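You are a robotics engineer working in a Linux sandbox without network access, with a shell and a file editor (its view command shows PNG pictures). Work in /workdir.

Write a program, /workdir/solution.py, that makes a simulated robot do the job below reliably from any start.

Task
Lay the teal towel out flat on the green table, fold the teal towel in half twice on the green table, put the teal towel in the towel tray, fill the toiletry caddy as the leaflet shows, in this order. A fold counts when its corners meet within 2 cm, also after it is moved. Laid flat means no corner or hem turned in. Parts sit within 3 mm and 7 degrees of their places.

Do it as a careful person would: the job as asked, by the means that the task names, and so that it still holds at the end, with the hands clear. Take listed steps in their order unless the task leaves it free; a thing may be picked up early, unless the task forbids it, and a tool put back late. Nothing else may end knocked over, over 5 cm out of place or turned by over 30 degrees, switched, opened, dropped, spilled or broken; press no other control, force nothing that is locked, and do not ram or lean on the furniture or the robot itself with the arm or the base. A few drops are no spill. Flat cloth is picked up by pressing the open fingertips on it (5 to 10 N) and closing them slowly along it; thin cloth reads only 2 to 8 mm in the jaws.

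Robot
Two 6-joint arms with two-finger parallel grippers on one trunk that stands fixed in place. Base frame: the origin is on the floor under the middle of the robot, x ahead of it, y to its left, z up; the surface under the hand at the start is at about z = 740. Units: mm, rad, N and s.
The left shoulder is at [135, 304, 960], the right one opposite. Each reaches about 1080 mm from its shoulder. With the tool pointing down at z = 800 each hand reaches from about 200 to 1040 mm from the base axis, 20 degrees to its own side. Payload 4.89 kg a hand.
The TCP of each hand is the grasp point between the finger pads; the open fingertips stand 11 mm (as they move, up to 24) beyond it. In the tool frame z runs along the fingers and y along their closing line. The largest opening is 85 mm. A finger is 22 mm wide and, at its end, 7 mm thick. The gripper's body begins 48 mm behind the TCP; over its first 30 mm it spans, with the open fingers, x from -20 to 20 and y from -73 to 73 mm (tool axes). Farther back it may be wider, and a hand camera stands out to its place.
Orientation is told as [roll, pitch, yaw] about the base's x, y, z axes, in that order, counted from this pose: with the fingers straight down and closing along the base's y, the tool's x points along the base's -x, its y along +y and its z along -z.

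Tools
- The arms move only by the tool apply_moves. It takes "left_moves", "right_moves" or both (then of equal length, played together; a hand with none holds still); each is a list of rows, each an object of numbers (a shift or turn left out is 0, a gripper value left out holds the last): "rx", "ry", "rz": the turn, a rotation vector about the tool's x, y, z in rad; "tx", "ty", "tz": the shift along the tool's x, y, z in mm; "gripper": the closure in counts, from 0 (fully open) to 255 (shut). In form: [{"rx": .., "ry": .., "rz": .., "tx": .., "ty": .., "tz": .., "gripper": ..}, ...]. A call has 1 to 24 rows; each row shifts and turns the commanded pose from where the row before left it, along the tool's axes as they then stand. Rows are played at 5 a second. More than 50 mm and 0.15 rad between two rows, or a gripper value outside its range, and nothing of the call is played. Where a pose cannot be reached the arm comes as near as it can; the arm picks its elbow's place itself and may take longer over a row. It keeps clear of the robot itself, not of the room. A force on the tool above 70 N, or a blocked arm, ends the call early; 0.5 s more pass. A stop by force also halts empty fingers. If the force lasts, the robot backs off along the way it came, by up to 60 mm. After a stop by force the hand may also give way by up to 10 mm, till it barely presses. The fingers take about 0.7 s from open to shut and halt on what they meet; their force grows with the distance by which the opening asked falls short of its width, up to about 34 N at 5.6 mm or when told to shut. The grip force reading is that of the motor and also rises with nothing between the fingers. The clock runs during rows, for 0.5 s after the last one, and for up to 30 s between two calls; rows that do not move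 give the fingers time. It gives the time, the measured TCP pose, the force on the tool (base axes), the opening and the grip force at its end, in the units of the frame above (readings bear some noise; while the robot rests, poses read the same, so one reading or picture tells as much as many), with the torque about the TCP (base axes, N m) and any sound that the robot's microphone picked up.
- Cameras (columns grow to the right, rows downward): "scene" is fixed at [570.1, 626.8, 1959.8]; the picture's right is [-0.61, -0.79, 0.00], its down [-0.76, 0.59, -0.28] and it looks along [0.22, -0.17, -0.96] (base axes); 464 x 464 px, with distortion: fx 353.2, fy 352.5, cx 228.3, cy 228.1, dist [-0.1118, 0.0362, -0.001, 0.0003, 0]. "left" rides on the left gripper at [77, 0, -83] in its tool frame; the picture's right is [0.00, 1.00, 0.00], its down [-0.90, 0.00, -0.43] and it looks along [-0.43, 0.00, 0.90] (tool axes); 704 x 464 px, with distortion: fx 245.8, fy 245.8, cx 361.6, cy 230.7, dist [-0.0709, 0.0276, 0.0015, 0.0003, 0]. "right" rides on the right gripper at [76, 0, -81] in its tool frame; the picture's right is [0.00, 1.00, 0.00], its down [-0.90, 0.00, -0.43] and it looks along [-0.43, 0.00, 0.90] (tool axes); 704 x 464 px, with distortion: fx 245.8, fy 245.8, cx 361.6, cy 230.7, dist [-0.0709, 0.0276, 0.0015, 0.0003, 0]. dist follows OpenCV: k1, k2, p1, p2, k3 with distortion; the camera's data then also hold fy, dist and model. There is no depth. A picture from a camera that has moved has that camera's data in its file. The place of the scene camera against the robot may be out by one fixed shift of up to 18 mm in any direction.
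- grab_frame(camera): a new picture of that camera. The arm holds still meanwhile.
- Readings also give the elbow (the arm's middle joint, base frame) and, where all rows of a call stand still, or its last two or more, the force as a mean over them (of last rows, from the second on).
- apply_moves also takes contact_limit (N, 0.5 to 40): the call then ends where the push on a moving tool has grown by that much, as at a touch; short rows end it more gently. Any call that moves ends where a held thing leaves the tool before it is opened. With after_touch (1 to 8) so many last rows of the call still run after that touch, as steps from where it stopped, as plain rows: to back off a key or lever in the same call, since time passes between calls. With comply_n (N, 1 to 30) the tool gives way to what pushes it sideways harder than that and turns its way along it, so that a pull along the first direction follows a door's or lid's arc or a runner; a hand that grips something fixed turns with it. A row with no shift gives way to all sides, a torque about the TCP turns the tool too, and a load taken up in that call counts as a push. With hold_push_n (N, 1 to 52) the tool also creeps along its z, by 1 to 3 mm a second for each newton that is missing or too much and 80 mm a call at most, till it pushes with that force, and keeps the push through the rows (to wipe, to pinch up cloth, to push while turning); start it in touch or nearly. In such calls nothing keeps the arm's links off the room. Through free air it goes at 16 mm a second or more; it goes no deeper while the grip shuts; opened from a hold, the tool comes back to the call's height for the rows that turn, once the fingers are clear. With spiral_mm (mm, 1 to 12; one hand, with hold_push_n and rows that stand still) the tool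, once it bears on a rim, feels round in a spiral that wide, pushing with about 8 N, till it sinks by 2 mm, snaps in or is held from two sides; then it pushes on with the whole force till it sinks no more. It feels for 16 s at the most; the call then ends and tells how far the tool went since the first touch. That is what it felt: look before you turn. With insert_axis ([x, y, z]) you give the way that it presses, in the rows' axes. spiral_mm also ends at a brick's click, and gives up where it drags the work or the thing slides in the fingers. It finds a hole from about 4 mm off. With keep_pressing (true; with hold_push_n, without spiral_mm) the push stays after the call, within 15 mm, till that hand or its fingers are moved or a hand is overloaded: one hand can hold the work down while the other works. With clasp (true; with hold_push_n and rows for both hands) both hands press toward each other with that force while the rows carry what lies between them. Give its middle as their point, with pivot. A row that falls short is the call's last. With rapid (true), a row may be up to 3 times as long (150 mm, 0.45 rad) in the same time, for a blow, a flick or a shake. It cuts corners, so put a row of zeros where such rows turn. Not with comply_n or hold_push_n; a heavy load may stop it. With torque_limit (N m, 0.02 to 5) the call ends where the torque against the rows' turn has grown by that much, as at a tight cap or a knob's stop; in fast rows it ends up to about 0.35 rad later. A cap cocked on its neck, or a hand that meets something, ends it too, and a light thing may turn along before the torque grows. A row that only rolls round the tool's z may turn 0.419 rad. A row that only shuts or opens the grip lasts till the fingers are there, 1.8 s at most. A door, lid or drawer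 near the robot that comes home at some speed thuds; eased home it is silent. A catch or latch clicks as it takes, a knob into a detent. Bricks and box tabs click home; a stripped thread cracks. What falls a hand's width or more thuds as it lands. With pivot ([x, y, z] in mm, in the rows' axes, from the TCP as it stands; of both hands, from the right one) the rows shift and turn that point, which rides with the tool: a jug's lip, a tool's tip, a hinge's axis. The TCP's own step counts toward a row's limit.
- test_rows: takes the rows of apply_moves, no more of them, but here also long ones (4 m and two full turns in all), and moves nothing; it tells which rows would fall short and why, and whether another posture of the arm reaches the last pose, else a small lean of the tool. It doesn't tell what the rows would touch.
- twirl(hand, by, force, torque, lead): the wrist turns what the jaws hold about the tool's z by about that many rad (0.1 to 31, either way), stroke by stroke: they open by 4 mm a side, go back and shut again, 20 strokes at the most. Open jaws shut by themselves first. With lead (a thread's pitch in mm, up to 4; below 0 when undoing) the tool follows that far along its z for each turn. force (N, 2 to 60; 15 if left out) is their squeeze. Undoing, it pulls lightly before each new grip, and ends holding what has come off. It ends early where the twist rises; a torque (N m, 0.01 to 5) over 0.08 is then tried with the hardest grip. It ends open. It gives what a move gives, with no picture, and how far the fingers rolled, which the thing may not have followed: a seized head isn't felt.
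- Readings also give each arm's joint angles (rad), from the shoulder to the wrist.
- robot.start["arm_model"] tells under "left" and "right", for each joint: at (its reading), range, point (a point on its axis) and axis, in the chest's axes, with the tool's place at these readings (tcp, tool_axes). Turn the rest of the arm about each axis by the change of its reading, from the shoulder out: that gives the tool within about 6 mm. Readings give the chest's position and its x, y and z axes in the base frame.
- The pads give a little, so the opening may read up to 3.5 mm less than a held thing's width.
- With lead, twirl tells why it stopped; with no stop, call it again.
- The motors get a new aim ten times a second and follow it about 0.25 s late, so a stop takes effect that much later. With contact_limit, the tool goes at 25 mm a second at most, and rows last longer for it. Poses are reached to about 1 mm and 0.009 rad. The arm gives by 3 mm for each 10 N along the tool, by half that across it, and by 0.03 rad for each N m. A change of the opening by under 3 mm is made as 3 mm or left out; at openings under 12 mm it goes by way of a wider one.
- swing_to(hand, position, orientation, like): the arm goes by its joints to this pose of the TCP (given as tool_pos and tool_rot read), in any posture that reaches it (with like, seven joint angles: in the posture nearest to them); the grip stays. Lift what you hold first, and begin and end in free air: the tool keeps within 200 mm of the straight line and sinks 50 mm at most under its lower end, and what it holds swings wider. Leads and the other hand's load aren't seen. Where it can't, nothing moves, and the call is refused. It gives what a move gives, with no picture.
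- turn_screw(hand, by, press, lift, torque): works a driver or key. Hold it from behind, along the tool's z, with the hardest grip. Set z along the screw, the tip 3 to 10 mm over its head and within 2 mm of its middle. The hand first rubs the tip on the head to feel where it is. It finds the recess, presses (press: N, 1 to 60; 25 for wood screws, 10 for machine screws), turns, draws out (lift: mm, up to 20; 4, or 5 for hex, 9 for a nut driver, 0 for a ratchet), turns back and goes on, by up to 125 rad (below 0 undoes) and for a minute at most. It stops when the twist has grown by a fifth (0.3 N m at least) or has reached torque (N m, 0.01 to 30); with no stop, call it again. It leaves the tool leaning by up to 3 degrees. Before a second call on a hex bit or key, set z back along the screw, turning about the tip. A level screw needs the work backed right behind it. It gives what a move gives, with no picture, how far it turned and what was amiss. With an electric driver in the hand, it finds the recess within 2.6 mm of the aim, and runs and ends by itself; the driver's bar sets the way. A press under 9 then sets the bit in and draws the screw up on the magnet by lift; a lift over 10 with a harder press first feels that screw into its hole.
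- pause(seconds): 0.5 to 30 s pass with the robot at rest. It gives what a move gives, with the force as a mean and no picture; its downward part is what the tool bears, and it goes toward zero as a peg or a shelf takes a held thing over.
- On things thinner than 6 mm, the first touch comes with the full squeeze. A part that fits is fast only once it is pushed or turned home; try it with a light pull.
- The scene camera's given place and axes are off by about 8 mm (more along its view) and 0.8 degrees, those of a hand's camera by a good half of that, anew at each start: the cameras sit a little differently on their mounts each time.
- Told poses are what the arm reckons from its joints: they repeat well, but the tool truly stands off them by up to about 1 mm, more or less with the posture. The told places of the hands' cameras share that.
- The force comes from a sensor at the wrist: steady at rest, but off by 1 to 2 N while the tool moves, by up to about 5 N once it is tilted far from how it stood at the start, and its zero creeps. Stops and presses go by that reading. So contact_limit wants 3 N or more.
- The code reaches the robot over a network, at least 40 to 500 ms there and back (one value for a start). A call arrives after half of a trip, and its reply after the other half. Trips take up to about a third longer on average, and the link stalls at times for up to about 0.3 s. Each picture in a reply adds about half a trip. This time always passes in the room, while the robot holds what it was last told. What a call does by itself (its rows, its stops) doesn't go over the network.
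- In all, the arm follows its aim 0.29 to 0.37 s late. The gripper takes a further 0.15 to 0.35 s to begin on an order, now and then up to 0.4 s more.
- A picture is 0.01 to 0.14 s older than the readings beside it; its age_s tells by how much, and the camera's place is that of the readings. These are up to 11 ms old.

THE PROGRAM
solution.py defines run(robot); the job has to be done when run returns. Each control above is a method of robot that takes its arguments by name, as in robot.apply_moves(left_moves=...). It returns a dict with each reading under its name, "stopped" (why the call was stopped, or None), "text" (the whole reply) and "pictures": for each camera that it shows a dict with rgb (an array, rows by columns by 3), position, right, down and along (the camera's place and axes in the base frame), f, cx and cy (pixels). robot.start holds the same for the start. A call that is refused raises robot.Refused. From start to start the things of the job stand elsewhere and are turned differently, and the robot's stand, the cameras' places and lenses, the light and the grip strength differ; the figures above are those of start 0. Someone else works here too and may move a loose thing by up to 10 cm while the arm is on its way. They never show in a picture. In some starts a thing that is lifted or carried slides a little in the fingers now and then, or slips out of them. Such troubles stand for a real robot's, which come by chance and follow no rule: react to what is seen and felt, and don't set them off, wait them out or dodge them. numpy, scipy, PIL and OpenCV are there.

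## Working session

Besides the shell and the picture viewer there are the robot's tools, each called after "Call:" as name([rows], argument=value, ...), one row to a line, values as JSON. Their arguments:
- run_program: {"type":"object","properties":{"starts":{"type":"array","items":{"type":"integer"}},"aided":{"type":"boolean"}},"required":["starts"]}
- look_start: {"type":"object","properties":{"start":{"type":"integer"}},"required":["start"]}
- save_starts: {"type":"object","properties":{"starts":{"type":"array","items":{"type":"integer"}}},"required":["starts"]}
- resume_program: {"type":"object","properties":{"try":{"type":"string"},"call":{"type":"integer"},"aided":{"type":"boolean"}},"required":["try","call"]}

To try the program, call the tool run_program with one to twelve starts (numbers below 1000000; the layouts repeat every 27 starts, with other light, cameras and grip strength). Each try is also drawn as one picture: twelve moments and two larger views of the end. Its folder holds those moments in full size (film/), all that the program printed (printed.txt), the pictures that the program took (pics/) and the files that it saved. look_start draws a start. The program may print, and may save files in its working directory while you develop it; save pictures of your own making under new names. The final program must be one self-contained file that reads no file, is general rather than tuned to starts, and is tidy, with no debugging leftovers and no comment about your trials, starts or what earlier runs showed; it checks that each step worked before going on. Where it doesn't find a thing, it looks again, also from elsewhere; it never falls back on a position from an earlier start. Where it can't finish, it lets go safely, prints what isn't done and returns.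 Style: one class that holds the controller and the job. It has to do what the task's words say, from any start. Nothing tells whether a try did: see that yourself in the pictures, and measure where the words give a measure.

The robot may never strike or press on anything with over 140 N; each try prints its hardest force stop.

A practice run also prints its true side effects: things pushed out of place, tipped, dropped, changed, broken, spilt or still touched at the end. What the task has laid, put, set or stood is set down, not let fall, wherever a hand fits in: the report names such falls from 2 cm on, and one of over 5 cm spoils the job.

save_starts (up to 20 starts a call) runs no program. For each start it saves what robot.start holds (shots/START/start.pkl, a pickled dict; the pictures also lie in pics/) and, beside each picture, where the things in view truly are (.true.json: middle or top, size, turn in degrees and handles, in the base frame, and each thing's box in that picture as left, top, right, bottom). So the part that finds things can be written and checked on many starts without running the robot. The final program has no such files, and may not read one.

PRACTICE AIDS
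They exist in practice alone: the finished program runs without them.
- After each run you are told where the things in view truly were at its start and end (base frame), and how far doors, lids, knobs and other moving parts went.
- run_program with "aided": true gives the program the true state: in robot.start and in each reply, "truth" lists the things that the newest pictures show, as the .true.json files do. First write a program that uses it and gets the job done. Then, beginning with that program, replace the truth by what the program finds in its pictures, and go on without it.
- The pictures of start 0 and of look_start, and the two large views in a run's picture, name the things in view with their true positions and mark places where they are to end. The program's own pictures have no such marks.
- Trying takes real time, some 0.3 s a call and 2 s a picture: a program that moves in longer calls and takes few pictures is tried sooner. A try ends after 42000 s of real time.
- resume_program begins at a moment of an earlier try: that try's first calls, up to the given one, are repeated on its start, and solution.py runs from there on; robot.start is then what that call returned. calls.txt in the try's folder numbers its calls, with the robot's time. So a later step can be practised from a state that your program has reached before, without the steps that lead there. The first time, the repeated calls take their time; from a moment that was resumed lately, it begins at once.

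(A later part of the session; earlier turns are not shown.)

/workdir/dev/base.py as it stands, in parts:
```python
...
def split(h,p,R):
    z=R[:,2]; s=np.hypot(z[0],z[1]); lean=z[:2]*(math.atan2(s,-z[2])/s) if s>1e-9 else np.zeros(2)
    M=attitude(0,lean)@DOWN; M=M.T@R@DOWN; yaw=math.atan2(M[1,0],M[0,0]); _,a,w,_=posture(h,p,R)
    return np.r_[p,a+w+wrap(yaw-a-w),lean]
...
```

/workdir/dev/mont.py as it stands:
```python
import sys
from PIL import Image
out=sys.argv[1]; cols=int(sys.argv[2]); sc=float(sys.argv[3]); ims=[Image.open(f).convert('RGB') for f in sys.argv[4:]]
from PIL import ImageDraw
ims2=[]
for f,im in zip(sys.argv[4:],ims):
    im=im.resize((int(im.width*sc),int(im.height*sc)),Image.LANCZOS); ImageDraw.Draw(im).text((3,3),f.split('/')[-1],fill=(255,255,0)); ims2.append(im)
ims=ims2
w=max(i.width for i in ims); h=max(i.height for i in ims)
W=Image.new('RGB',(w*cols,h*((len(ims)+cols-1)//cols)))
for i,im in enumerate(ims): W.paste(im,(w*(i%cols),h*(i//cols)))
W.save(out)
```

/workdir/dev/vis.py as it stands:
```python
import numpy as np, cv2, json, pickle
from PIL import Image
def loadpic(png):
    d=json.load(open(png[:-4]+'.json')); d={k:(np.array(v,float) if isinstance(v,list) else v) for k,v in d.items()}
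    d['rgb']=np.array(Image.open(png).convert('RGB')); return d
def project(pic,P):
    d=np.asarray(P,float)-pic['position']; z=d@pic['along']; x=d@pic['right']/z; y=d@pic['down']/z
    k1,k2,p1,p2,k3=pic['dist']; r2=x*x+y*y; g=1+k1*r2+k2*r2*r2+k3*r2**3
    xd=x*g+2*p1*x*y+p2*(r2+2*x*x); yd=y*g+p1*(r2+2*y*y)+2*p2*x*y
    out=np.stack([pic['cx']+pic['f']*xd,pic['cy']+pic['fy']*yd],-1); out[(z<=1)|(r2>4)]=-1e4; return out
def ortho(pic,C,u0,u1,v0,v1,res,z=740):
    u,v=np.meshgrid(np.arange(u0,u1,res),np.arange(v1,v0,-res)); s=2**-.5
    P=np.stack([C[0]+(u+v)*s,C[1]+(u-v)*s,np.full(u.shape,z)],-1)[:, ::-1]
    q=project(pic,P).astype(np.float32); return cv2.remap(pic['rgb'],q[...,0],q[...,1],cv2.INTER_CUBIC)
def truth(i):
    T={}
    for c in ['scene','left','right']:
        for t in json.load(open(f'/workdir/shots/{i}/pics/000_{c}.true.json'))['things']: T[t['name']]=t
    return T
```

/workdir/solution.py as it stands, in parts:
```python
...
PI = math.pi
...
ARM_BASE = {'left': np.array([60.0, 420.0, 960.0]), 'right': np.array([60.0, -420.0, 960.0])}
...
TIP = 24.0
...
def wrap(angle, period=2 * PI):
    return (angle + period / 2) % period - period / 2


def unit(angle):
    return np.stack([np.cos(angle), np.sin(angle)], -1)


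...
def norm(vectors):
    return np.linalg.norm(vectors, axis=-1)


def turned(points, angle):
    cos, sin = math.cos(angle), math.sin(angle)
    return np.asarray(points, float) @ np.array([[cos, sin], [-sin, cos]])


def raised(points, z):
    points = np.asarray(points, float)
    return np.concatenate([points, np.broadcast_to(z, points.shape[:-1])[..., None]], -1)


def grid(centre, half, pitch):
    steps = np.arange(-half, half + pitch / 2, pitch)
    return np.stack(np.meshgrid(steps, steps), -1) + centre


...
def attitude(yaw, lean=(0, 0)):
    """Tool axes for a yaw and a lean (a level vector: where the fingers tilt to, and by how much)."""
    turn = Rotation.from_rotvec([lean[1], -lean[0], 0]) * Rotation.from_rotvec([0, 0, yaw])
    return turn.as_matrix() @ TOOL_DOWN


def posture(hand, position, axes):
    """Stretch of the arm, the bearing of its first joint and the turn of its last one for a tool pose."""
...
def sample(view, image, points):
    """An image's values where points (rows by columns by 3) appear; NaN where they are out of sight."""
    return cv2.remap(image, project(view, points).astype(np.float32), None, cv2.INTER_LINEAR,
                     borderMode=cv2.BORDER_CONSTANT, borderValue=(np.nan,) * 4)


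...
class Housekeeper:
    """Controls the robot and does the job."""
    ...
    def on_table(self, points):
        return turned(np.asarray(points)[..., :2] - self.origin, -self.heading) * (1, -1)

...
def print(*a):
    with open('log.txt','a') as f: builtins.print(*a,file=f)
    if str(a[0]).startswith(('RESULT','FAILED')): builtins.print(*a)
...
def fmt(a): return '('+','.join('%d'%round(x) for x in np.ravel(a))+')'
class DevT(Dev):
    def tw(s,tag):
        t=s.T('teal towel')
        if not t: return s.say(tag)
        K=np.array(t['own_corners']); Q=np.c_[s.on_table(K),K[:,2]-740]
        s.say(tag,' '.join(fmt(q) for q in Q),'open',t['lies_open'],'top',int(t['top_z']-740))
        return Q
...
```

```bash
cd /workdir && for k in 5 12 1; do echo == $k; grep -v "flatspot\|caddy\|force on the tool" runs/024_start$k/log.txt 2>/dev/null | cut -c1-140 | head -42; done; ls shots
```

```text
== 5
#19 t32 table [ -2.1 420.6] 45.00 z 740.1
#25 t43 parts 9
#29 t50 SEE (77,300,3) (-59,242,2) (-120,279,9) (117,129,6) open 0.26 top 68
      area 0.259 (-101,154)f20 (-118,283)f23 (-41,284)f26 (71,301)f20 (94,261)f21 (94,264)f21 (120,130)f5 (28,99)f17
#33 t67 pinch l(107,140,3) o5.5
#34 t72  carry l(-71,202,636) | (-7,157,400) (-99,221,147) (-110,233,243) (-70,201,634) open 0.11 top 648
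#39 t87 tail True (-51,212,164) o2.9 | (11,185,399) (-76,216,143) (-116,223,242) (-69,201,634) open 0.11 top 648
#40 t92  carry r(-272,115,348) l(165,-41,351) | (-16,42,184) (-302,117,338) (-160,52,150) (164,-43,350) open 0.2 top 389
#41 t96  carry r(-180,370,56) l(255,211,56) | (26,158,4) (-209,363,46) (-127,165,4) (255,209,54) open 0.42 top 97
#43 t99  letgo (8,163,4) (-210,364,46) (-155,170,4) (220,259,9) open 0.46 top 97
#47 t106 NEAR (-113,117) (8,163,4) (-209,363,46) (-155,170,4) (220,259,9) open 0.46 top 97
      found [-154.5  171.3] f4
#51 t122 pinch l(-144,187,3) o6.0
#52 t127  carry l(8,323,438) r(-188,325,439) | (-83,292,154) (-218,319,442) (0,304,434) (-4,334,73) open 0.13 top 485
#54 t136  carry r(-187,-49,45) l(46,-51,44) | (-209,212,8) (-217,-42,50) (32,-64,51) (29,327,3) open 0.78 top 91
#56 t140  letgo (-208,211,6) (-177,-5,-127) (106,-21,-70) (29,326,3) open 0.74 top 32
#61 t149 SEE (-208,211,6) (-177,-16,-127) (106,-23,-70) (29,326,3) open 0.75 top 32
      area 0.726 (-210,-5)f7 (-245,219)f9 (29,327)f5 (94,-7)f9
#66 t164 pinch l(19,313,4) o3.1 r(-227,214,12) o5.5
#67 t168  carry l(47,-35,357) r(-186,-35,356) | (-170,-38,355) (-233,-1,29) (21,-101,-24) (61,-21,351) open 0.17 top 370
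#70 t178  carry r(-187,414,7) l(84,415,11) F9 | (-170,418,5) (-238,90,42) (33,25,4) (93,432,17) open 0.87 top 42
#72 t182  letgo (-180,411,3) (-236,90,42) (33,26,4) (91,440,3) open 0.9 top 42
#77 t190 SEE (-180,411,3) (-236,90,42) (33,26,4) (91,440,3) open 0.9 top 42
      area 0.922 (-244,83)f7 (-201,445)f7 (91,439)f6 (33,25)f3
#82 t212 pinch l(79,431,9) o5.5 r(-188,432,9) o4.0
#83 t217  carry l(49,-35,357) r(-186,-37,355) | (-185,-33,323) (-216,-67,2) (73,-40,-8) (55,-37,347) open 0.15 top 375
#86 t227  carry r(-187,416,8) l(90,416,10) F6 | (-180,399,1) (-233,67,24) (49,21,5) (99,421,4) open 0.91 top 24
#88 t231  letgo (-177,387,3) (-233,66,24) (49,21,5) (102,430,3) open 0.94 top 24
#93 t240 SEE (-177,387,3) (-233,66,24) (49,21,5) (102,430,3) open 0.94 top 24
      area 0.960 (-236,61)f6 (-193,432)f7 (101,433)f7 (50,19)f5
#98 t260 pinch l(89,426,9) o5.5 r(-180,418,5) o4.3
#99 t265  carry l(49,-35,356) r(-186,-35,356) | (-182,-41,324) (-228,-63,5) (69,-45,-9) (56,-35,347) open 0.15 top 375
#102 t274  carry r(-187,415,7) l(90,416,10) F6 | (-179,394,2) (-234,67,24) (49,20,5) (98,422,4) open 0.9 top 24
#104 t278  letgo (-178,382,3) (-234,67,24) (49,20,5) (101,431,3) open 0.94 top 24
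#109 t287 SEE (-178,382,3) (-234,67,24) (49,20,5) (101,431,3) open 0.94 top 24
      area 0.953 (-236,62)f5 (-194,428)f9 (101,432)f4 (49,19)f4
#113 t299 pinch l(39,32,3) o2.4
#114 t305  carry l(-70,204,636) | (-104,216,109) (16,185,356) (-71,202,637) (64,231,244) open 0.13 top 637
#118 t318 tail True (-54,247,140) o3.6 | (-59,242,109) (-6,209,350) (-71,202,637) (-74,117,232) open 0.11 top 637
#119 t323  carry r(-272,115,350) l(188,-51,350) | (-287,113,323) (-42,11,177) (187,-52,352) (-133,95,161) open 0.17 top 391
#120 t328  carry r(-179,371,57) l(280,202,56) | (-194,366,30) (12,126,7) (279,200,57) (-102,172,8) open 0.42 top 98
#122 t331  letgo (-194,365,30) (-6,134,7) (209,299,13) (-126,165,8) open 0.51 top 100
== 12
#19 t36 table [ 18.4 421.9] 45.00 z 739.6
#25 t48 parts 9
#29 t56 SEE (98,301,3) (-37,243,2) (-99,280,9) (139,131,6) open 0.26 top 68
      area 0.253 (-16,162)f7 (-78,156)f19 (-95,279)f33 (-19,287)f24 (81,310)f20 (101,291)f29 (93,309)f22 (115,252)f17 (115,267)f20 (141,131)
#33 t75 pinch l(128,142,4) o6.0
#34 t80  carry l(-16,198,637) | (35,140,397) (-25,213,141) (-38,231,242) (-15,198,636) open 0.11 top 649
#39 t97 tail True (3,207,159) o2.8 | (62,167,394) (-17,210,139) (-64,230,243) (-15,198,635) open 0.11 top 649
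#40 t102  carry r(-218,117,349) l(223,-44,350) | (38,39,183) (-245,120,339) (-103,56,150) (224,-45,349) open 0.2 top 391
#41 t107  carry r(-127,370,54) l(316,208,54) | (84,155,4) (-154,365,44) (-70,144,3) (317,207,52) open 0.45 top 96
#43 t110  letgo (65,160,4) (-154,365,44) (-101,150,3) (269,285,9) open 0.51 top 96
#47 t117 NEAR (-59,117) (65,160,4) (-154,365,44) (-101,150,3) (269,285,9) open 0.51 top 96
      found [-100.6  150.8] f3
#51 t134 pinch l(-91,167,4) o7.2
    #52 stopped in row 3 (left hand): the held thing left the tool; the comman | stopped in row 3 (left hand): the held thing left the tool;
#52 t136  carry l(-93,178,59) OFF(-215,-21,-378) r(-124,359,84) OFF(31,-16,-355) | (64,160,4) (-153,353,85) (-105,150,3) (269,285,9) open 0.
the towel slipped from the fingers
#58 t154  letgo (-3,94,3) (-86,-43,-85) (-180,66,3) (190,252,3) open 0.38 top 33
#63 t164 SEE (-3,94,3) (-86,-43,-85) (-180,66,3) (190,252,3) open 0.38 top 33
      area 0.362 (-142,-4)f9 (-195,106)f7 (-79,176)f19 (163,278)f49 (171,227)f31
#67 t177 pinch l(-68,165,11) o5.6
#68 t182  carry l(-15,202,637) | (-67,192,540) (-47,160,385) (-37,153,252) (33,249,339) open 0.13 top 644
#70 t187 tail False (-177,193,190) o85.2 | (-66,194,538) (-52,165,385) (-45,154,252) (33,251,339) open 0.14 top 644
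#77 t206  letgo (-80,34,3) (-42,75,3) (-1,194,3) (122,198,23) open 0.32 top 34
#81 t213 SEE (-80,34,3) (-42,75,3) (-1,194,3) (122,198,23) open 0.32 top 34
      area 0.293 (-78,23)f19 (-118,156)f9 (-5,208)f5 (136,192)f43 (153,183)f23
#85 t226 pinch l(-7,193,7) o7.2
#86 t231  carry l(-17,198,638) | (-11,203,188) (-23,248,455) (-13,204,635) (-69,229,251) open 0.1 top 652
#88 t235 tail False (-176,194,190) o85.2 | (-16,213,189) (-20,251,456) (-12,203,634) (-53,209,248) open 0.09 top 651
#95 t254  letgo (17,333,9) (26,69,29) (34,-46,-27) (-66,242,4) open 0.31 top 51
#99 t261 SEE (17,333,9) (26,69,29) (35,-47,-27) (-66,242,4) open 0.31 top 51
      area 0.277 (12,-35)f17 (-58,-7)f11 (-112,222)f11 (19,343)f21 (60,-4)f12 (18,-26)f42
#103 t279 pinch l(11,330,4) o6.0
#104 t285  carry l(-19,200,638) | (-17,201,645) (24,143,252) (-63,134,134) (77,155,390) open 0.1 top 645
#112 t305 tail True (7,130,162) o3.6 | (-17,201,644) (12,220,249) (0,131,133) (40,155,372) open 0.09 top 644
#113 t310  carry r(-218,117,349) l(226,-45,351) | (231,-42,357) (-105,61,159) (-237,119,325) (17,43,194) open 0.16 top 395
#114 t315  carry r(-126,369,55) l(318,208,55) | (321,210,62) (-67,169,3) (-144,367,32) (70,175,3) open 0.36 top 100
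#116 t318  letgo (259,200,45) (-93,175,3) (-145,366,31) (37,170,3) open 0.39 top 102
#120 t325 NEAR (-59,117) (259,200,45) (-93,175,3) (-145,366,32) (37,170,3) open 0.39 top 102
      found [-93.8 175. ] f4
#124 t338 pinch l(-85,191,4) o0.0
the fingers did not catch the towel
#129 t352  letgo (258,201,44) (-98,174,3) (-156,338,30) (30,170,3) open 0.41 top 54
== 1
#19 t40 table [ 22.8 422.8] 44.91 z 739.1
#25 t53 parts 9
#29 t62 SEE (102,302,3) (-33,244,2) (-95,282,10) (120,143,37) open 0.26 top 68
      area 0.255 (-15,164)f15 (-16,169)f1170 (-75,155)f20 (-91,280)f33 (-16,286)f26 (88,313)f26 (98,299)f27 (96,310)f24 (130,233)f30 (114,27
#33 t81 pinch l(1,163,5) o6.2
#34 t86  carry l(-48,200,636) | (1,143,308) (3,279,314) (-83,173,453) (-66,176,449) open 0.14 top 648
#37 t96 tail False (-206,193,190) o85.0 | (15,155,308) (-15,291,315) (-77,168,454) (-60,173,450) open 0.14 top 649
#44 t116  letgo (38,171,3) (-11,283,5) (-59,73,3) (-33,79,2) open 0.29 top 66
#48 t124 SEE (38,171,3) (-11,283,5) (-59,73,3) (-33,79,2) open 0.29 top 66
      area 0.289 (12,-62)f20 (-94,46)f12 (-12,284)f6 (88,180)f8 (68,118)f20
#52 t142 pinch l(-8,269,3) o5.5
#53 t148  carry l(-49,201,637) | (-117,183,254) (-50,200,649) (-102,269,392) (-2,146,133) open 0.15 top 649
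#57 t158 tail True (-30,147,174) o2.3 | (-95,188,245) (-50,200,649) (-37,250,390) (-7,149,130) open 0.13 top 649
#58 t164  carry r(-255,116,349) l(176,-41,349) | (-122,88,110) (179,-38,361) (-7,40,176) (-264,97,308) open 0.18 top 375
#59 t169  carry r(-163,371,55) l(268,213,55) | (-109,127,3) (269,214,67) (39,163,3) (-177,354,25) open 0.46 top 81
#61 t173  letgo (-113,127,3) (242,297,32) (34,163,3) (-177,355,25) open 0.52 top 82
#65 t180 NEAR (-95,117) (-113,127,3) (242,297,32) (34,163,3) (-177,355,25) open 0.52 top 82
      found [-114.8  128. ] f4
#69 t199 pinch l(-106,145,3) o5.1
#70 t205  carry l(66,325,436) r(-169,325,439) | (56,306,433) (35,309,59) (-233,278,147) (-174,293,403) open 0.14 top 463
#72 t214  carry r(-169,-49,46) F7 l(99,-51,44) F7 | (85,-64,51) (65,327,3) (-195,240,10) (-152,-73,15) open 0.86 top 70
#74 t219  letgo (128,-17,-84) (66,322,3) (-195,240,10) (-155,-5,-133) open 0.75 top 28
#79 t230 SEE (127,-16,-84) (66,322,3) (-195,240,10) (-155,-6,-133) open 0.75 top 28
      area 0.727 (-181,-6)f7 (-209,238)f16 (66,321)f4 (118,-5)f9
#84 t252 pinch l(55,307,3) o3.9 r(-191,233,12) o6.6
#85 t256  carry l(65,-35,356) r(-169,-35,356) | (66,-79,-43) (81,-26,347) (-169,-35,351) (-210,-8,-16) open 0.15 top 366
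    #86 stopped in row 12 (left hand): the held thing left the tool; the comma | stopped in row 12 (left hand): the held thing left the tool
#88 t267  carry r(-169,451,10) l(111,452,7) | (-90,-17,4) (-65,211,3) (-170,450,6) (-69,97,3) open 0.39 top 33
the towel slipped from the fingers
#93 t281  letgo (-90,-17,4) (-65,212,3) (-172,448,13) (-69,97,3) open 0.4 top 32
#98 t291 SEE (-90,-17,4) (-65,212,3) (-172,448,13) (-69,97,3) open 0.4 top 32
      area 0.393 (-90,-17)f4 (-208,33)f9 (-180,466)f32 (-71,241)f23
#102 t309 pinch l(-87,242,10) o6.6
#103 t314  carry l(-54,203,636) | (-2,171,400) (-46,180,614) (-16,232,399) (-57,181,339) open 0.13 top 642
#105 t318 tail False (-212,193,190) o85.0 | (-5,168,399) (-46,180,614) (-14,228,399) (-60,185,339) open 0.14 top 642
#112 t338  letgo (6,84,3) (-15,-71,-7) (-10,164,3) (-41,155,7) open 0.24 top 44
#116 t346 SEE (6,84,3) (-15,-71,-7) (-10,164,3) (-41,155,7) open 0.24 top 44
      area 0.209 (-15,-52)f18 (-66,-30)f18 (-140,56)f11 (-44,152)f89 (3,174)f10 (42,44)f21 (0,-35)f26 (-13,-51)f24
#120 t365 pinch l(3,158,5) o7.0
#121 t370  carry l(-50,199,638) | (-48,179,164) (-86,255,381) (-48,223,639) (-85,276,295) open 0.1 top 652
#129 t394 tail True (-30,145,200) o2.3 | (-12,176,164) (-78,249,378) (-48,223,639) (-43,269,293) open 0.09 top 652
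#130 t399  carry r(-254,117,350) l(152,-31,351) | (-261,92,301) (26,23,123) (173,-19,338) (-162,110,264) open 0.17 top 399
0
1
10
11
12
13
2
3
4
5
6
7
8
9
```

```bash
cd /workdir && for k in 0 2 5 1; do ls runs/024_start$k/pics/*_left.png | sed -n 15,20p | tr '\n' ' '; echo; done; python3 dev/mont.py /tmp/m.png 3 0.7 $(for k in 0 2 5 1; do ls runs/024_start$k/pics/*_left.png | sed -n '15p;17p;19p'; done)
```

```text
runs/024_start0/pics/059_left.png runs/024_start0/pics/061_left.png runs/024_start0/pics/078_left.png runs/024_start0/pics/080_left.png runs/024_start0/pics/100_left.png runs/024_start0/pics/102_left.png 
runs/024_start2/pics/060_left.png runs/024_start2/pics/062_left.png runs/024_start2/pics/079_left.png runs/024_start2/pics/081_left.png runs/024_start2/pics/099_left.png runs/024_start2/pics/101_left.png 
runs/024_start5/pics/060_left.png runs/024_start5/pics/062_left.png runs/024_start5/pics/079_left.png runs/024_start5/pics/081_left.png runs/024_start5/pics/099_left.png runs/024_start5/pics/101_left.png 
runs/024_start1/pics/061_left.png runs/024_start1/pics/064_left.png runs/024_start1/pics/084_left.png runs/024_start1/pics/086_left.png runs/024_start1/pics/102_left.png runs/024_start1/pics/104_left.png 
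```

View /tmp/m.png

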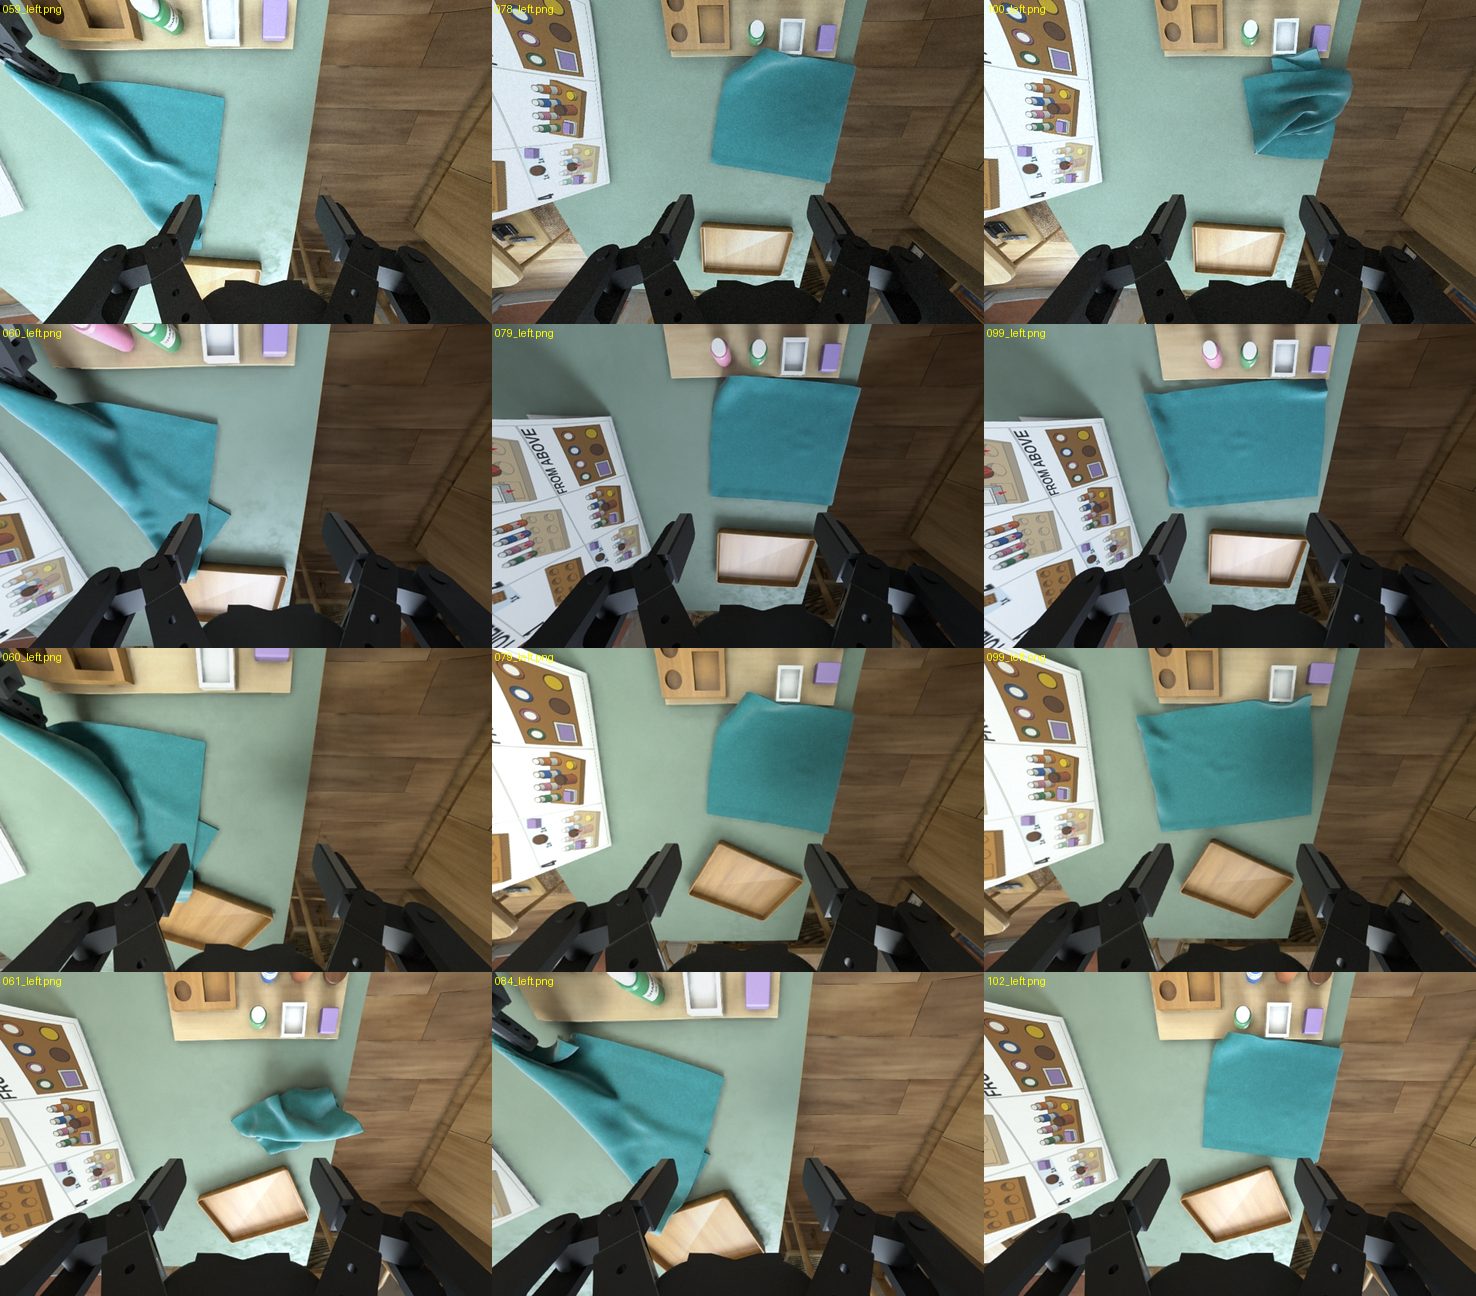

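```bash
cd /workdir && cat > /tmp/a.py <<'E'
import sys; sys.path.insert(0,'/workdir'); sys.path.insert(0,'/workdir/dev')
from solution import *
import builtins; print=builtins.print
for h in (570,600,640):
  print(h,[ (lean,max(d for d in range(700,1200,2) if posture('right',raised(ARM_BASE['right'][:2]+(d,0),740+h)-TIP*attitude(PI,(lean,0))[:,2],attitude(PI,(lean,0)))[0]<812)) for lean in (1.0,1.3,1.57,1.8)])
from vis import loadpic
import glob
for cam in ('scene','left','right'):
  out=[]
  for i in range(14):
    p=loadpic(f'shots/{i}/pics/000_{cam}.png'); p['axes']=np.array([p['right'],p['down'],p['along']])
    rgb=cv2.GaussianBlur(p['rgb'].astype(np.float32),(0,0),.7); tint=np.log(rgb+6)@np.float32([[1,0,0],[-1,-1,1],[0,1,0]])
    t=sample(p,tint,raised(grid((900,200),1100,20),740.)).reshape(-1,3)
    g=(t[:,0]+t[:,1]<-.13)&(t[:,2]>4.3); m=np.median(t[g],0); out.append('%d:%.2f,%.2f,%.1f'%(g.sum(),*m))
  print(cam,' '.join(out))
E
python3 /tmp/a.py
```

```text
570 [(1.0, 990), (1.3, 1038), (1.57, 1050), (1.8, 1036)]
600 [(1.0, 972), (1.3, 1024), (1.57, 1038), (1.8, 1028)]
640 [(1.0, 946), (1.3, 1004), (1.57, 1024), (1.8, 1016)]
scene 3187:-0.14,-0.09,5.2 2081:-0.10,-0.09,5.3 2394:-0.16,-0.07,5.1 3246:-0.13,-0.11,5.4 2552:-0.08,-0.13,5.3 3665:-0.15,-0.12,5.1 3149:-0.09,-0.17,5.3 2458:-0.12,-0.08,5.1 2631:-0.12,-0.09,5.1 2161:-0.09,-0.11,5.2 2382:-0.14,-0.08,5.1 2241:-0.06,-0.12,5.3 3199:-0.14,-0.14,5.2 2219:-0.14,-0.06,5.1
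left 1645:-0.18,-0.07,5.1 1466:-0.13,-0.11,5.2 1144:-0.17,-0.04,5.1 1631:-0.12,-0.12,5.3 1179:-0.11,-0.15,5.1 1414:-0.13,-0.13,5.2 1748:-0.12,-0.12,5.2 1520:-0.13,-0.06,5.1 1345:-0.11,-0.11,5.1 1347:-0.12,-0.09,5.3 1577:-0.11,-0.08,5.2 1245:-0.08,-0.11,5.2 977:-0.09,-0.14,5.2 1436:-0.12,-0.09,5.1
right 1342:-0.09,-0.13,5.2 1421:-0.12,-0.12,5.3 943:-0.15,-0.05,5.1 1379:-0.12,-0.11,5.3 1518:-0.09,-0.14,5.1 1238:-0.13,-0.12,5.2 1491:-0.06,-0.15,5.1 1149:-0.13,-0.06,5.1 1181:-0.12,-0.07,5.2 1098:-0.09,-0.10,5.1 1052:-0.15,-0.05,5.1 994:-0.09,-0.11,5.1 1140:-0.09,-0.11,5.3 1751:-0.26,0.00,5.1
```

Call:
save_starts(starts=[27,28,29,30,31,32,33,34,35,36,37,38,39,40,54,55,56,57,58,59])

```text
shots/27: start.pkl, pics/000_scene.true.json, pics/000_right.true.json, pics/000_left.true.json
shots/28: start.pkl, pics/000_scene.true.json, pics/000_right.true.json, pics/000_left.true.json
shots/29: start.pkl, pics/000_scene.true.json, pics/000_right.true.json, pics/000_left.true.json
shots/30: start.pkl, pics/000_scene.true.json, pics/000_right.true.json, pics/000_left.true.json
shots/31: start.pkl, pics/000_scene.true.json, pics/000_right.true.json, pics/000_left.true.json
shots/32: start.pkl, pics/000_scene.true.json, pics/000_right.true.json, pics/000_left.true.json
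shots/33: start.pkl, pics/000_scene.true.json, pics/000_right.true.json, pics/000_left.true.json
shots/34: start.pkl, pics/000_scene.true.json, pics/000_right.true.json, pics/000_left.true.json
shots/35: start.pkl, pics/000_scene.true.json, pics/000_right.true.json, pics/000_left.true.json
shots/36: start.pkl, pics/000_scene.true.json, pics/000_right.true.json, pics/000_left.true.json
shots/37: start.pkl, pics/000_scene.true.json, pics/000_right.true.json, pics/000_left.true.json
shots/38: start.pkl, pics/000_scene.true.json, pics/000_right.true.json, pics/000_left.true.json
shots/39: start.pkl, pics/000_scene.true.json, pics/000_right.true.json, pics/000_left.true.json
shots/40: start.pkl, pics/000_scene.true.json, pics/000_right.true.json, pics/000_left.true.json
shots/54: start.pkl, pics/000_scene.true.json, pics/000_right.true.json, pics/000_left.true.json
shots/55: start.pkl, pics/000_scene.true.json, pics/000_right.true.json, pics/000_left.true.json
shots/56: start.pkl, pics/000_scene.true.json, pics/000_right.true.json, pics/000_left.true.json
shots/57: start.pkl, pics/000_scene.true.json, pics/000_right.true.json, pics/000_left.true.json
shots/58: start.pkl, pics/000_scene.true.json, pics/000_right.true.json, pics/000_left.true.json
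shots/59: start.pkl, pics/000_scene.true.json, pics/000_right.true.json, pics/000_left.true.json
```

```bash
cd /workdir && cat > /tmp/a.py <<'E'
import sys; sys.path.insert(0,'/workdir'); sys.path.insert(0,'/workdir/dev')
from solution import *
import builtins; print=builtins.print
from vis import loadpic,truth
import os
ids=sorted(map(int,os.listdir('shots')))
for cam in ('scene','left','right'):
  out=[];tw=[]
  for i in ids:
    T=truth(i); c=np.array(T['green table']['top'][:2])
    p=loadpic(f'shots/{i}/pics/000_{cam}.png'); p['axes']=np.array([p['right'],p['down'],p['along']])
    rgb=cv2.GaussianBlur(p['rgb'].astype(np.float32),(0,0),.7); tint=np.log(rgb+6)@np.float32([[1,0,0],[-1,-1,1],[0,1,0]])
    t=sample(p,tint,raised(grid(c,420,10),740.)).reshape(-1,3); t=t[np.isfinite(t[:,0])]; t=t[t[:,2]>4.6]
    H,xe,ye=np.histogram2d(t[:,0],t[:,1],np.arange(-.5,.5,.01)); H=ndimage.gaussian_filter(H,1.5); a,b=np.unravel_index(H.argmax(),H.shape)
    m=np.median(t[norm(t[:,:2]-(xe[a],ye[b]))<.05],0); out.append(m)
    if 'teal towel' in T and cam=='scene':
        q=sample(p,tint,raised(grid(np.array(T['teal towel']['centre'][:2]),40,4),770.)).reshape(-1,3); tw.append(np.nanmedian(q,0)-m)
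  out=np.array(out); print(cam,'sum',np.sort(out[:,0]+out[:,1]).round(2)[[0,1,2,-3,-2,-1]].tolist(),'diff',np.sort(out[:,0]-out[:,1]).round(2)[[0,1,2,-3,-2,-1]].tolist(),'light',out[:,2].min(),out[:,2].max())
  if tw: print(np.min(tw,0).round(2).tolist(),np.max(tw,0).round(2).tolist())
for i in ids: 
    T=truth(i); print(i,np.round(T['green table']['top'][:2]),T['green table'].get('size'),end='; ')
E
python3 /tmp/a.py
```

```text
scene sum [-0.25999999046325684, -0.25999999046325684, -0.25999999046325684, -0.18000000715255737, -0.17000000178813934, -0.1599999964237213] diff [-0.1599999964237213, -0.11999999731779099, -0.10999999940395355, 0.05000000074505806, 0.05999999865889549, 0.05999999865889549] light 5.130364 5.474905
[-0.5299999713897705, 0.10999999940395355, -0.4300000071525574] [-0.3799999952316284, 0.14000000059604645, -0.11999999731779099]
left sum [-0.25999999046325684, -0.25999999046325684, -0.25, -0.1899999976158142, -0.1899999976158142, -0.18000000715255737] diff [-0.15000000596046448, -0.14000000059604645, -0.12999999523162842, 0.03999999910593033, 0.03999999910593033, 0.07999999821186066] light 5.128482 5.5325036
right sum [-0.25999999046325684, -0.23999999463558197, -0.23999999463558197, -0.17000000178813934, -0.1599999964237213, -0.12999999523162842] diff [-0.27000001072883606, -0.1599999964237213, -0.15000000596046448, 0.03999999910593033, 0.07000000029802322, 0.07999999821186066] light 5.054545 5.488283
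0 [958. 315.] [1280.0, 830.0]; 1 [993. 138.] [1280.0, 830.0]; 2 [1029.  103.] [1280.0, 830.0]; 3 [1029.  103.] [1280.0, 830.0]; 4 [958. 315.] [1280.0, 830.0]; 5 [1029.  103.] [1280.0, 830.0]; 6 [1029.  103.] [1280.0, 830.0]; 7 [958. 315.] [1280.0, 830.0]; 8 [958. 315.] [1280.0, 830.0]; 9 [993. 209.] [1280.0, 830.0]; 10 [1029.  103.] [1280.0, 830.0]; 11 [958. 315.] [1280.0, 830.0]; 12 [993. 138.] [1280.0, 830.0]; 13 [958. 315.] [1280.0, 830.0]; 27 [958. 315.] [1280.0, 830.0]; 28 [993. 138.] [1280.0, 830.0]; 29 [1029.  103.] [1280.0, 830.0]; 30 [1029.  103.] [1280.0, 830.0]; 31 [958. 315.] [1280.0, 830.0]; 32 [1029.  103.] [1280.0, 830.0]; 33 [1029.  103.] [1280.0, 830.0]; 34 [958. 315.] [1280.0, 830.0]; 35 [958. 315.] [1280.0, 830.0]; 36 [993. 209.] [1280.0, 830.0]; 37 [1029.  103.] [1280.0, 830.0]; 38 [958. 315.] [1280.0, 830.0]; 39 [993. 138.] [1280.0, 830.0]; 40 [958. 315.] [1280.0, 830.0]; 54 [958. 315.] [1280.0, 830.0]; 55 [993. 138.] [1280.0, 830.0]; 56 [1029.  103.] [1280.0, 830.0]; 57 [1029.  103.] [1280.0, 830.0]; 58 [958. 315.] [1280.0, 830.0]; 59 [1029.  103.] [1280.0, 830.0]; 
```

Call:
save_starts(starts=[14,15,16,17,18,19,20,21,22,23,24,25,26])

```text
shots/14: start.pkl, pics/000_scene.true.json, pics/000_right.true.json, pics/000_left.true.json
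shots/15: start.pkl, pics/000_scene.true.json, pics/000_right.true.json, pics/000_left.true.json
shots/16: start.pkl, pics/000_scene.true.json, pics/000_right.true.json, pics/000_left.true.json
shots/17: start.pkl, pics/000_scene.true.json, pics/000_right.true.json, pics/000_left.true.json
shots/18: start.pkl, pics/000_scene.true.json, pics/000_right.true.json, pics/000_left.true.json
shots/19: start.pkl, pics/000_scene.true.json, pics/000_right.true.json, pics/000_left.true.json
shots/20: start.pkl, pics/000_scene.true.json, pics/000_right.true.json, pics/000_left.true.json
shots/21: start.pkl, pics/000_scene.true.json, pics/000_right.true.json, pics/000_left.true.json
shots/22: start.pkl, pics/000_scene.true.json, pics/000_right.true.json, pics/000_left.true.json
shots/23: start.pkl, pics/000_scene.true.json, pics/000_right.true.json, pics/000_left.true.json
shots/24: start.pkl, pics/000_scene.true.json, pics/000_right.true.json, pics/000_left.true.json
shots/25: start.pkl, pics/000_scene.true.json, pics/000_right.true.json, pics/000_left.true.json
shots/26: start.pkl, pics/000_scene.true.json, pics/000_right.true.json, pics/000_left.true.json
```

```bash
cd /workdir && cat > dev/layouts.py <<'E'
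import sys; sys.path.insert(0,'/workdir'); sys.path.insert(0,'/workdir/dev')
from solution import *
import builtins; print=builtins.print
from vis import truth
for i in map(int,sys.argv[1:]):
    T=truth(i); k=Housekeeper.__new__(Housekeeper); k.heading=PI/4; k.table_z=740; k.origin=np.array(T['green table']['top'][:2])-421*unit(-PI/4)
    def box(t,size): return k.on_table(turned(np.array([(-1,-1),(-1,1),(1,1),(1,-1)])*size/2,math.radians(t['yaw']))+t.get('top',t.get('centre'))[:2])
    tr=box(T['towel tray inside'],(240,300)); bo=box(T['toiletries board'],(220,345)); ca=box(T['toiletry caddy'],(200,122))
    near=[(n.split()[0][:5],fmt(k.on_table(np.array(t['centre'])))+('L' if t.get('tilt',0)>30 else '')) for n,t in T.items() if 'bottle' in n and (k.on_table(np.array(t['centre']))[0]>-300 or t.get('tilt',0)>30)]
    print(i,'yaw',T['green table']['yaw'],'R',fmt(k.on_table(ARM_BASE['right'])),'tray',fmt(tr[tr[:,0].argmin()]),'%.0f'%wrap(45-T['towel tray inside']['yaw'],180),'minv %d'%tr[:,1].min(),'board',fmt(bo[bo[:,0].argmax()]),'caddy',fmt(ca[ca[:,0].argmax()]),'towel',fmt(k.on_table(np.array(T['teal towel']['centre']))),' '.join(a+b for a,b in near))
E
python3 dev/layouts.py $(seq 0 26) 27 54
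```

```text
0 yaw -135.0 R (-1155,306) tray (237,373) 5 minv 73 board (-220,389) caddy (-230,263) towel (-1,222) shamp(-251,214)
1 yaw -135.0 R (-1054,156) tray (98,133) -24 minv 35 board (-220,388) caddy (-271,376) towel (-1,222) shamp(-250,215)
2 yaw -135.0 R (-1055,106) tray (168,318) 6 minv 19 board (-220,389) caddy (-310,361) towel (-1,222) shamp(-251,214) condi(-253,278)
3 yaw -135.0 R (-1055,106) tray (141,329) 24 minv 54 board (-232,43) caddy (-251,262) towel (-2,222) shamp(-269,213)
4 yaw -135.0 R (-1155,306) tray (161,187) -26 minv 81 board (-220,389) caddy (-230,263) towel (-1,222) shamp(-251,214)
5 yaw -135.0 R (-1055,106) tray (109,296) 30 minv 36 board (-220,389) caddy (-230,263) towel (-2,222) showe(-479,196)L
6 yaw -135.0 R (-1055,106) tray (156,362) 9 minv 65 board (-220,389) caddy (-230,263) towel (-1,222) shamp(-250,198)
7 yaw -135.0 R (-1155,306) tray (247,50) 0 minv 49 board (-222,382) caddy (-232,379) towel (-1,222) shamp(-259,209)
8 yaw -135.0 R (-1155,306) tray (225,352) 5 minv 53 board (-220,389) caddy (-230,263) towel (-1,222) shamp(-251,214)
9 yaw -135.0 R (-1105,206) tray (183,357) 2 minv 57 board (-220,389) caddy (-317,443) towel (-1,222) shamp(-250,215)
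10 yaw -135.0 R (-1055,106) tray (151,320) 10 minv 24 board (-216,387) caddy (-226,385) towel (-2,222) shamp(-250,214)
11 yaw -135.0 R (-1155,306) tray (174,138) -22 minv 48 board (-216,51) caddy (-246,269) towel (-1,222) shamp(-289,229)
12 yaw -135.0 R (-1054,156) tray (135,342) 28 minv 77 board (-220,389) caddy (-178,381) towel (-1,222) shamp(-250,215)
13 yaw -135.0 R (-1155,306) tray (208,80) -5 minv 58 board (-220,389) caddy (-230,263) towel (-1,222) shamp(-251,214) condi(-480,149)L
14 yaw -135.0 R (-1155,306) tray (215,395) 7 minv 96 board (-220,389) caddy (-230,263) towel (-1,222) shamp(-262,203)
15 yaw -135.0 R (-1055,106) tray (128,319) 27 minv 51 board (-226,44) caddy (-186,297) towel (-2,222) shamp(-288,223)
16 yaw -135.0 R (-1055,106) tray (161,112) -20 minv 29 board (-220,389) caddy (-312,291) towel (-1,222) shamp(-260,152) showe(-258,340)
17 yaw -135.0 R (-1055,106) tray (153,365) 10 minv 70 board (-220,389) caddy (-230,263) towel (-1,222) shamp(-251,214)
18 yaw -135.0 R (-1155,306) tray (121,379) 19 minv 95 board (-220,389) caddy (-230,263) towel (-1,222) shamp(-251,214)
19 yaw -135.0 R (-1155,306) tray (189,370) 6 minv 71 board (-226,45) caddy (-227,383) towel (-1,222) shamp(-278,219)
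20 yaw -135.0 R (-1055,106) tray (115,138) -22 minv 48 board (-221,49) caddy (-238,268) towel (-1,222) shamp(-258,218) showe(-488,42)L
21 yaw -135.0 R (-1054,156) tray (101,317) 29 minv 54 board (-220,388) caddy (-230,264) towel (-1,222) shamp(-250,215)
22 yaw -135.0 R (-1155,306) tray (158,140) -17 minv 69 board (-220,389) caddy (-155,370) towel (-1,222) shamp(-251,214)
23 yaw -135.0 R (-1155,306) tray (158,397) 12 minv 103 board (-220,389) caddy (-230,263) towel (-1,222) shamp(-261,218)
24 yaw -135.0 R (-1055,106) tray (139,343) 12 minv 49 board (-220,389) caddy (-230,263) towel (-2,222) shamp(-252,215)
25 yaw -135.0 R (-1054,156) tray (200,305) 21 minv 25 board (-220,388) caddy (-230,264) towel (-1,222) shamp(-264,207)
26 yaw -135.0 R (-1155,306) tray (213,373) 8 minv 75 board (-220,389) caddy (-230,263) towel (-1,222) shamp(-251,214) condi(-482,248)L
27 yaw -135.0 R (-1155,306) tray (237,373) 5 minv 73 board (-220,389) caddy (-230,263) towel (-1,222) shamp(-251,214)
54 yaw -135.0 R (-1155,306) tray (237,373) 5 minv 73 board (-220,389) caddy (-230,263) towel (-1,222) shamp(-251,214)
```

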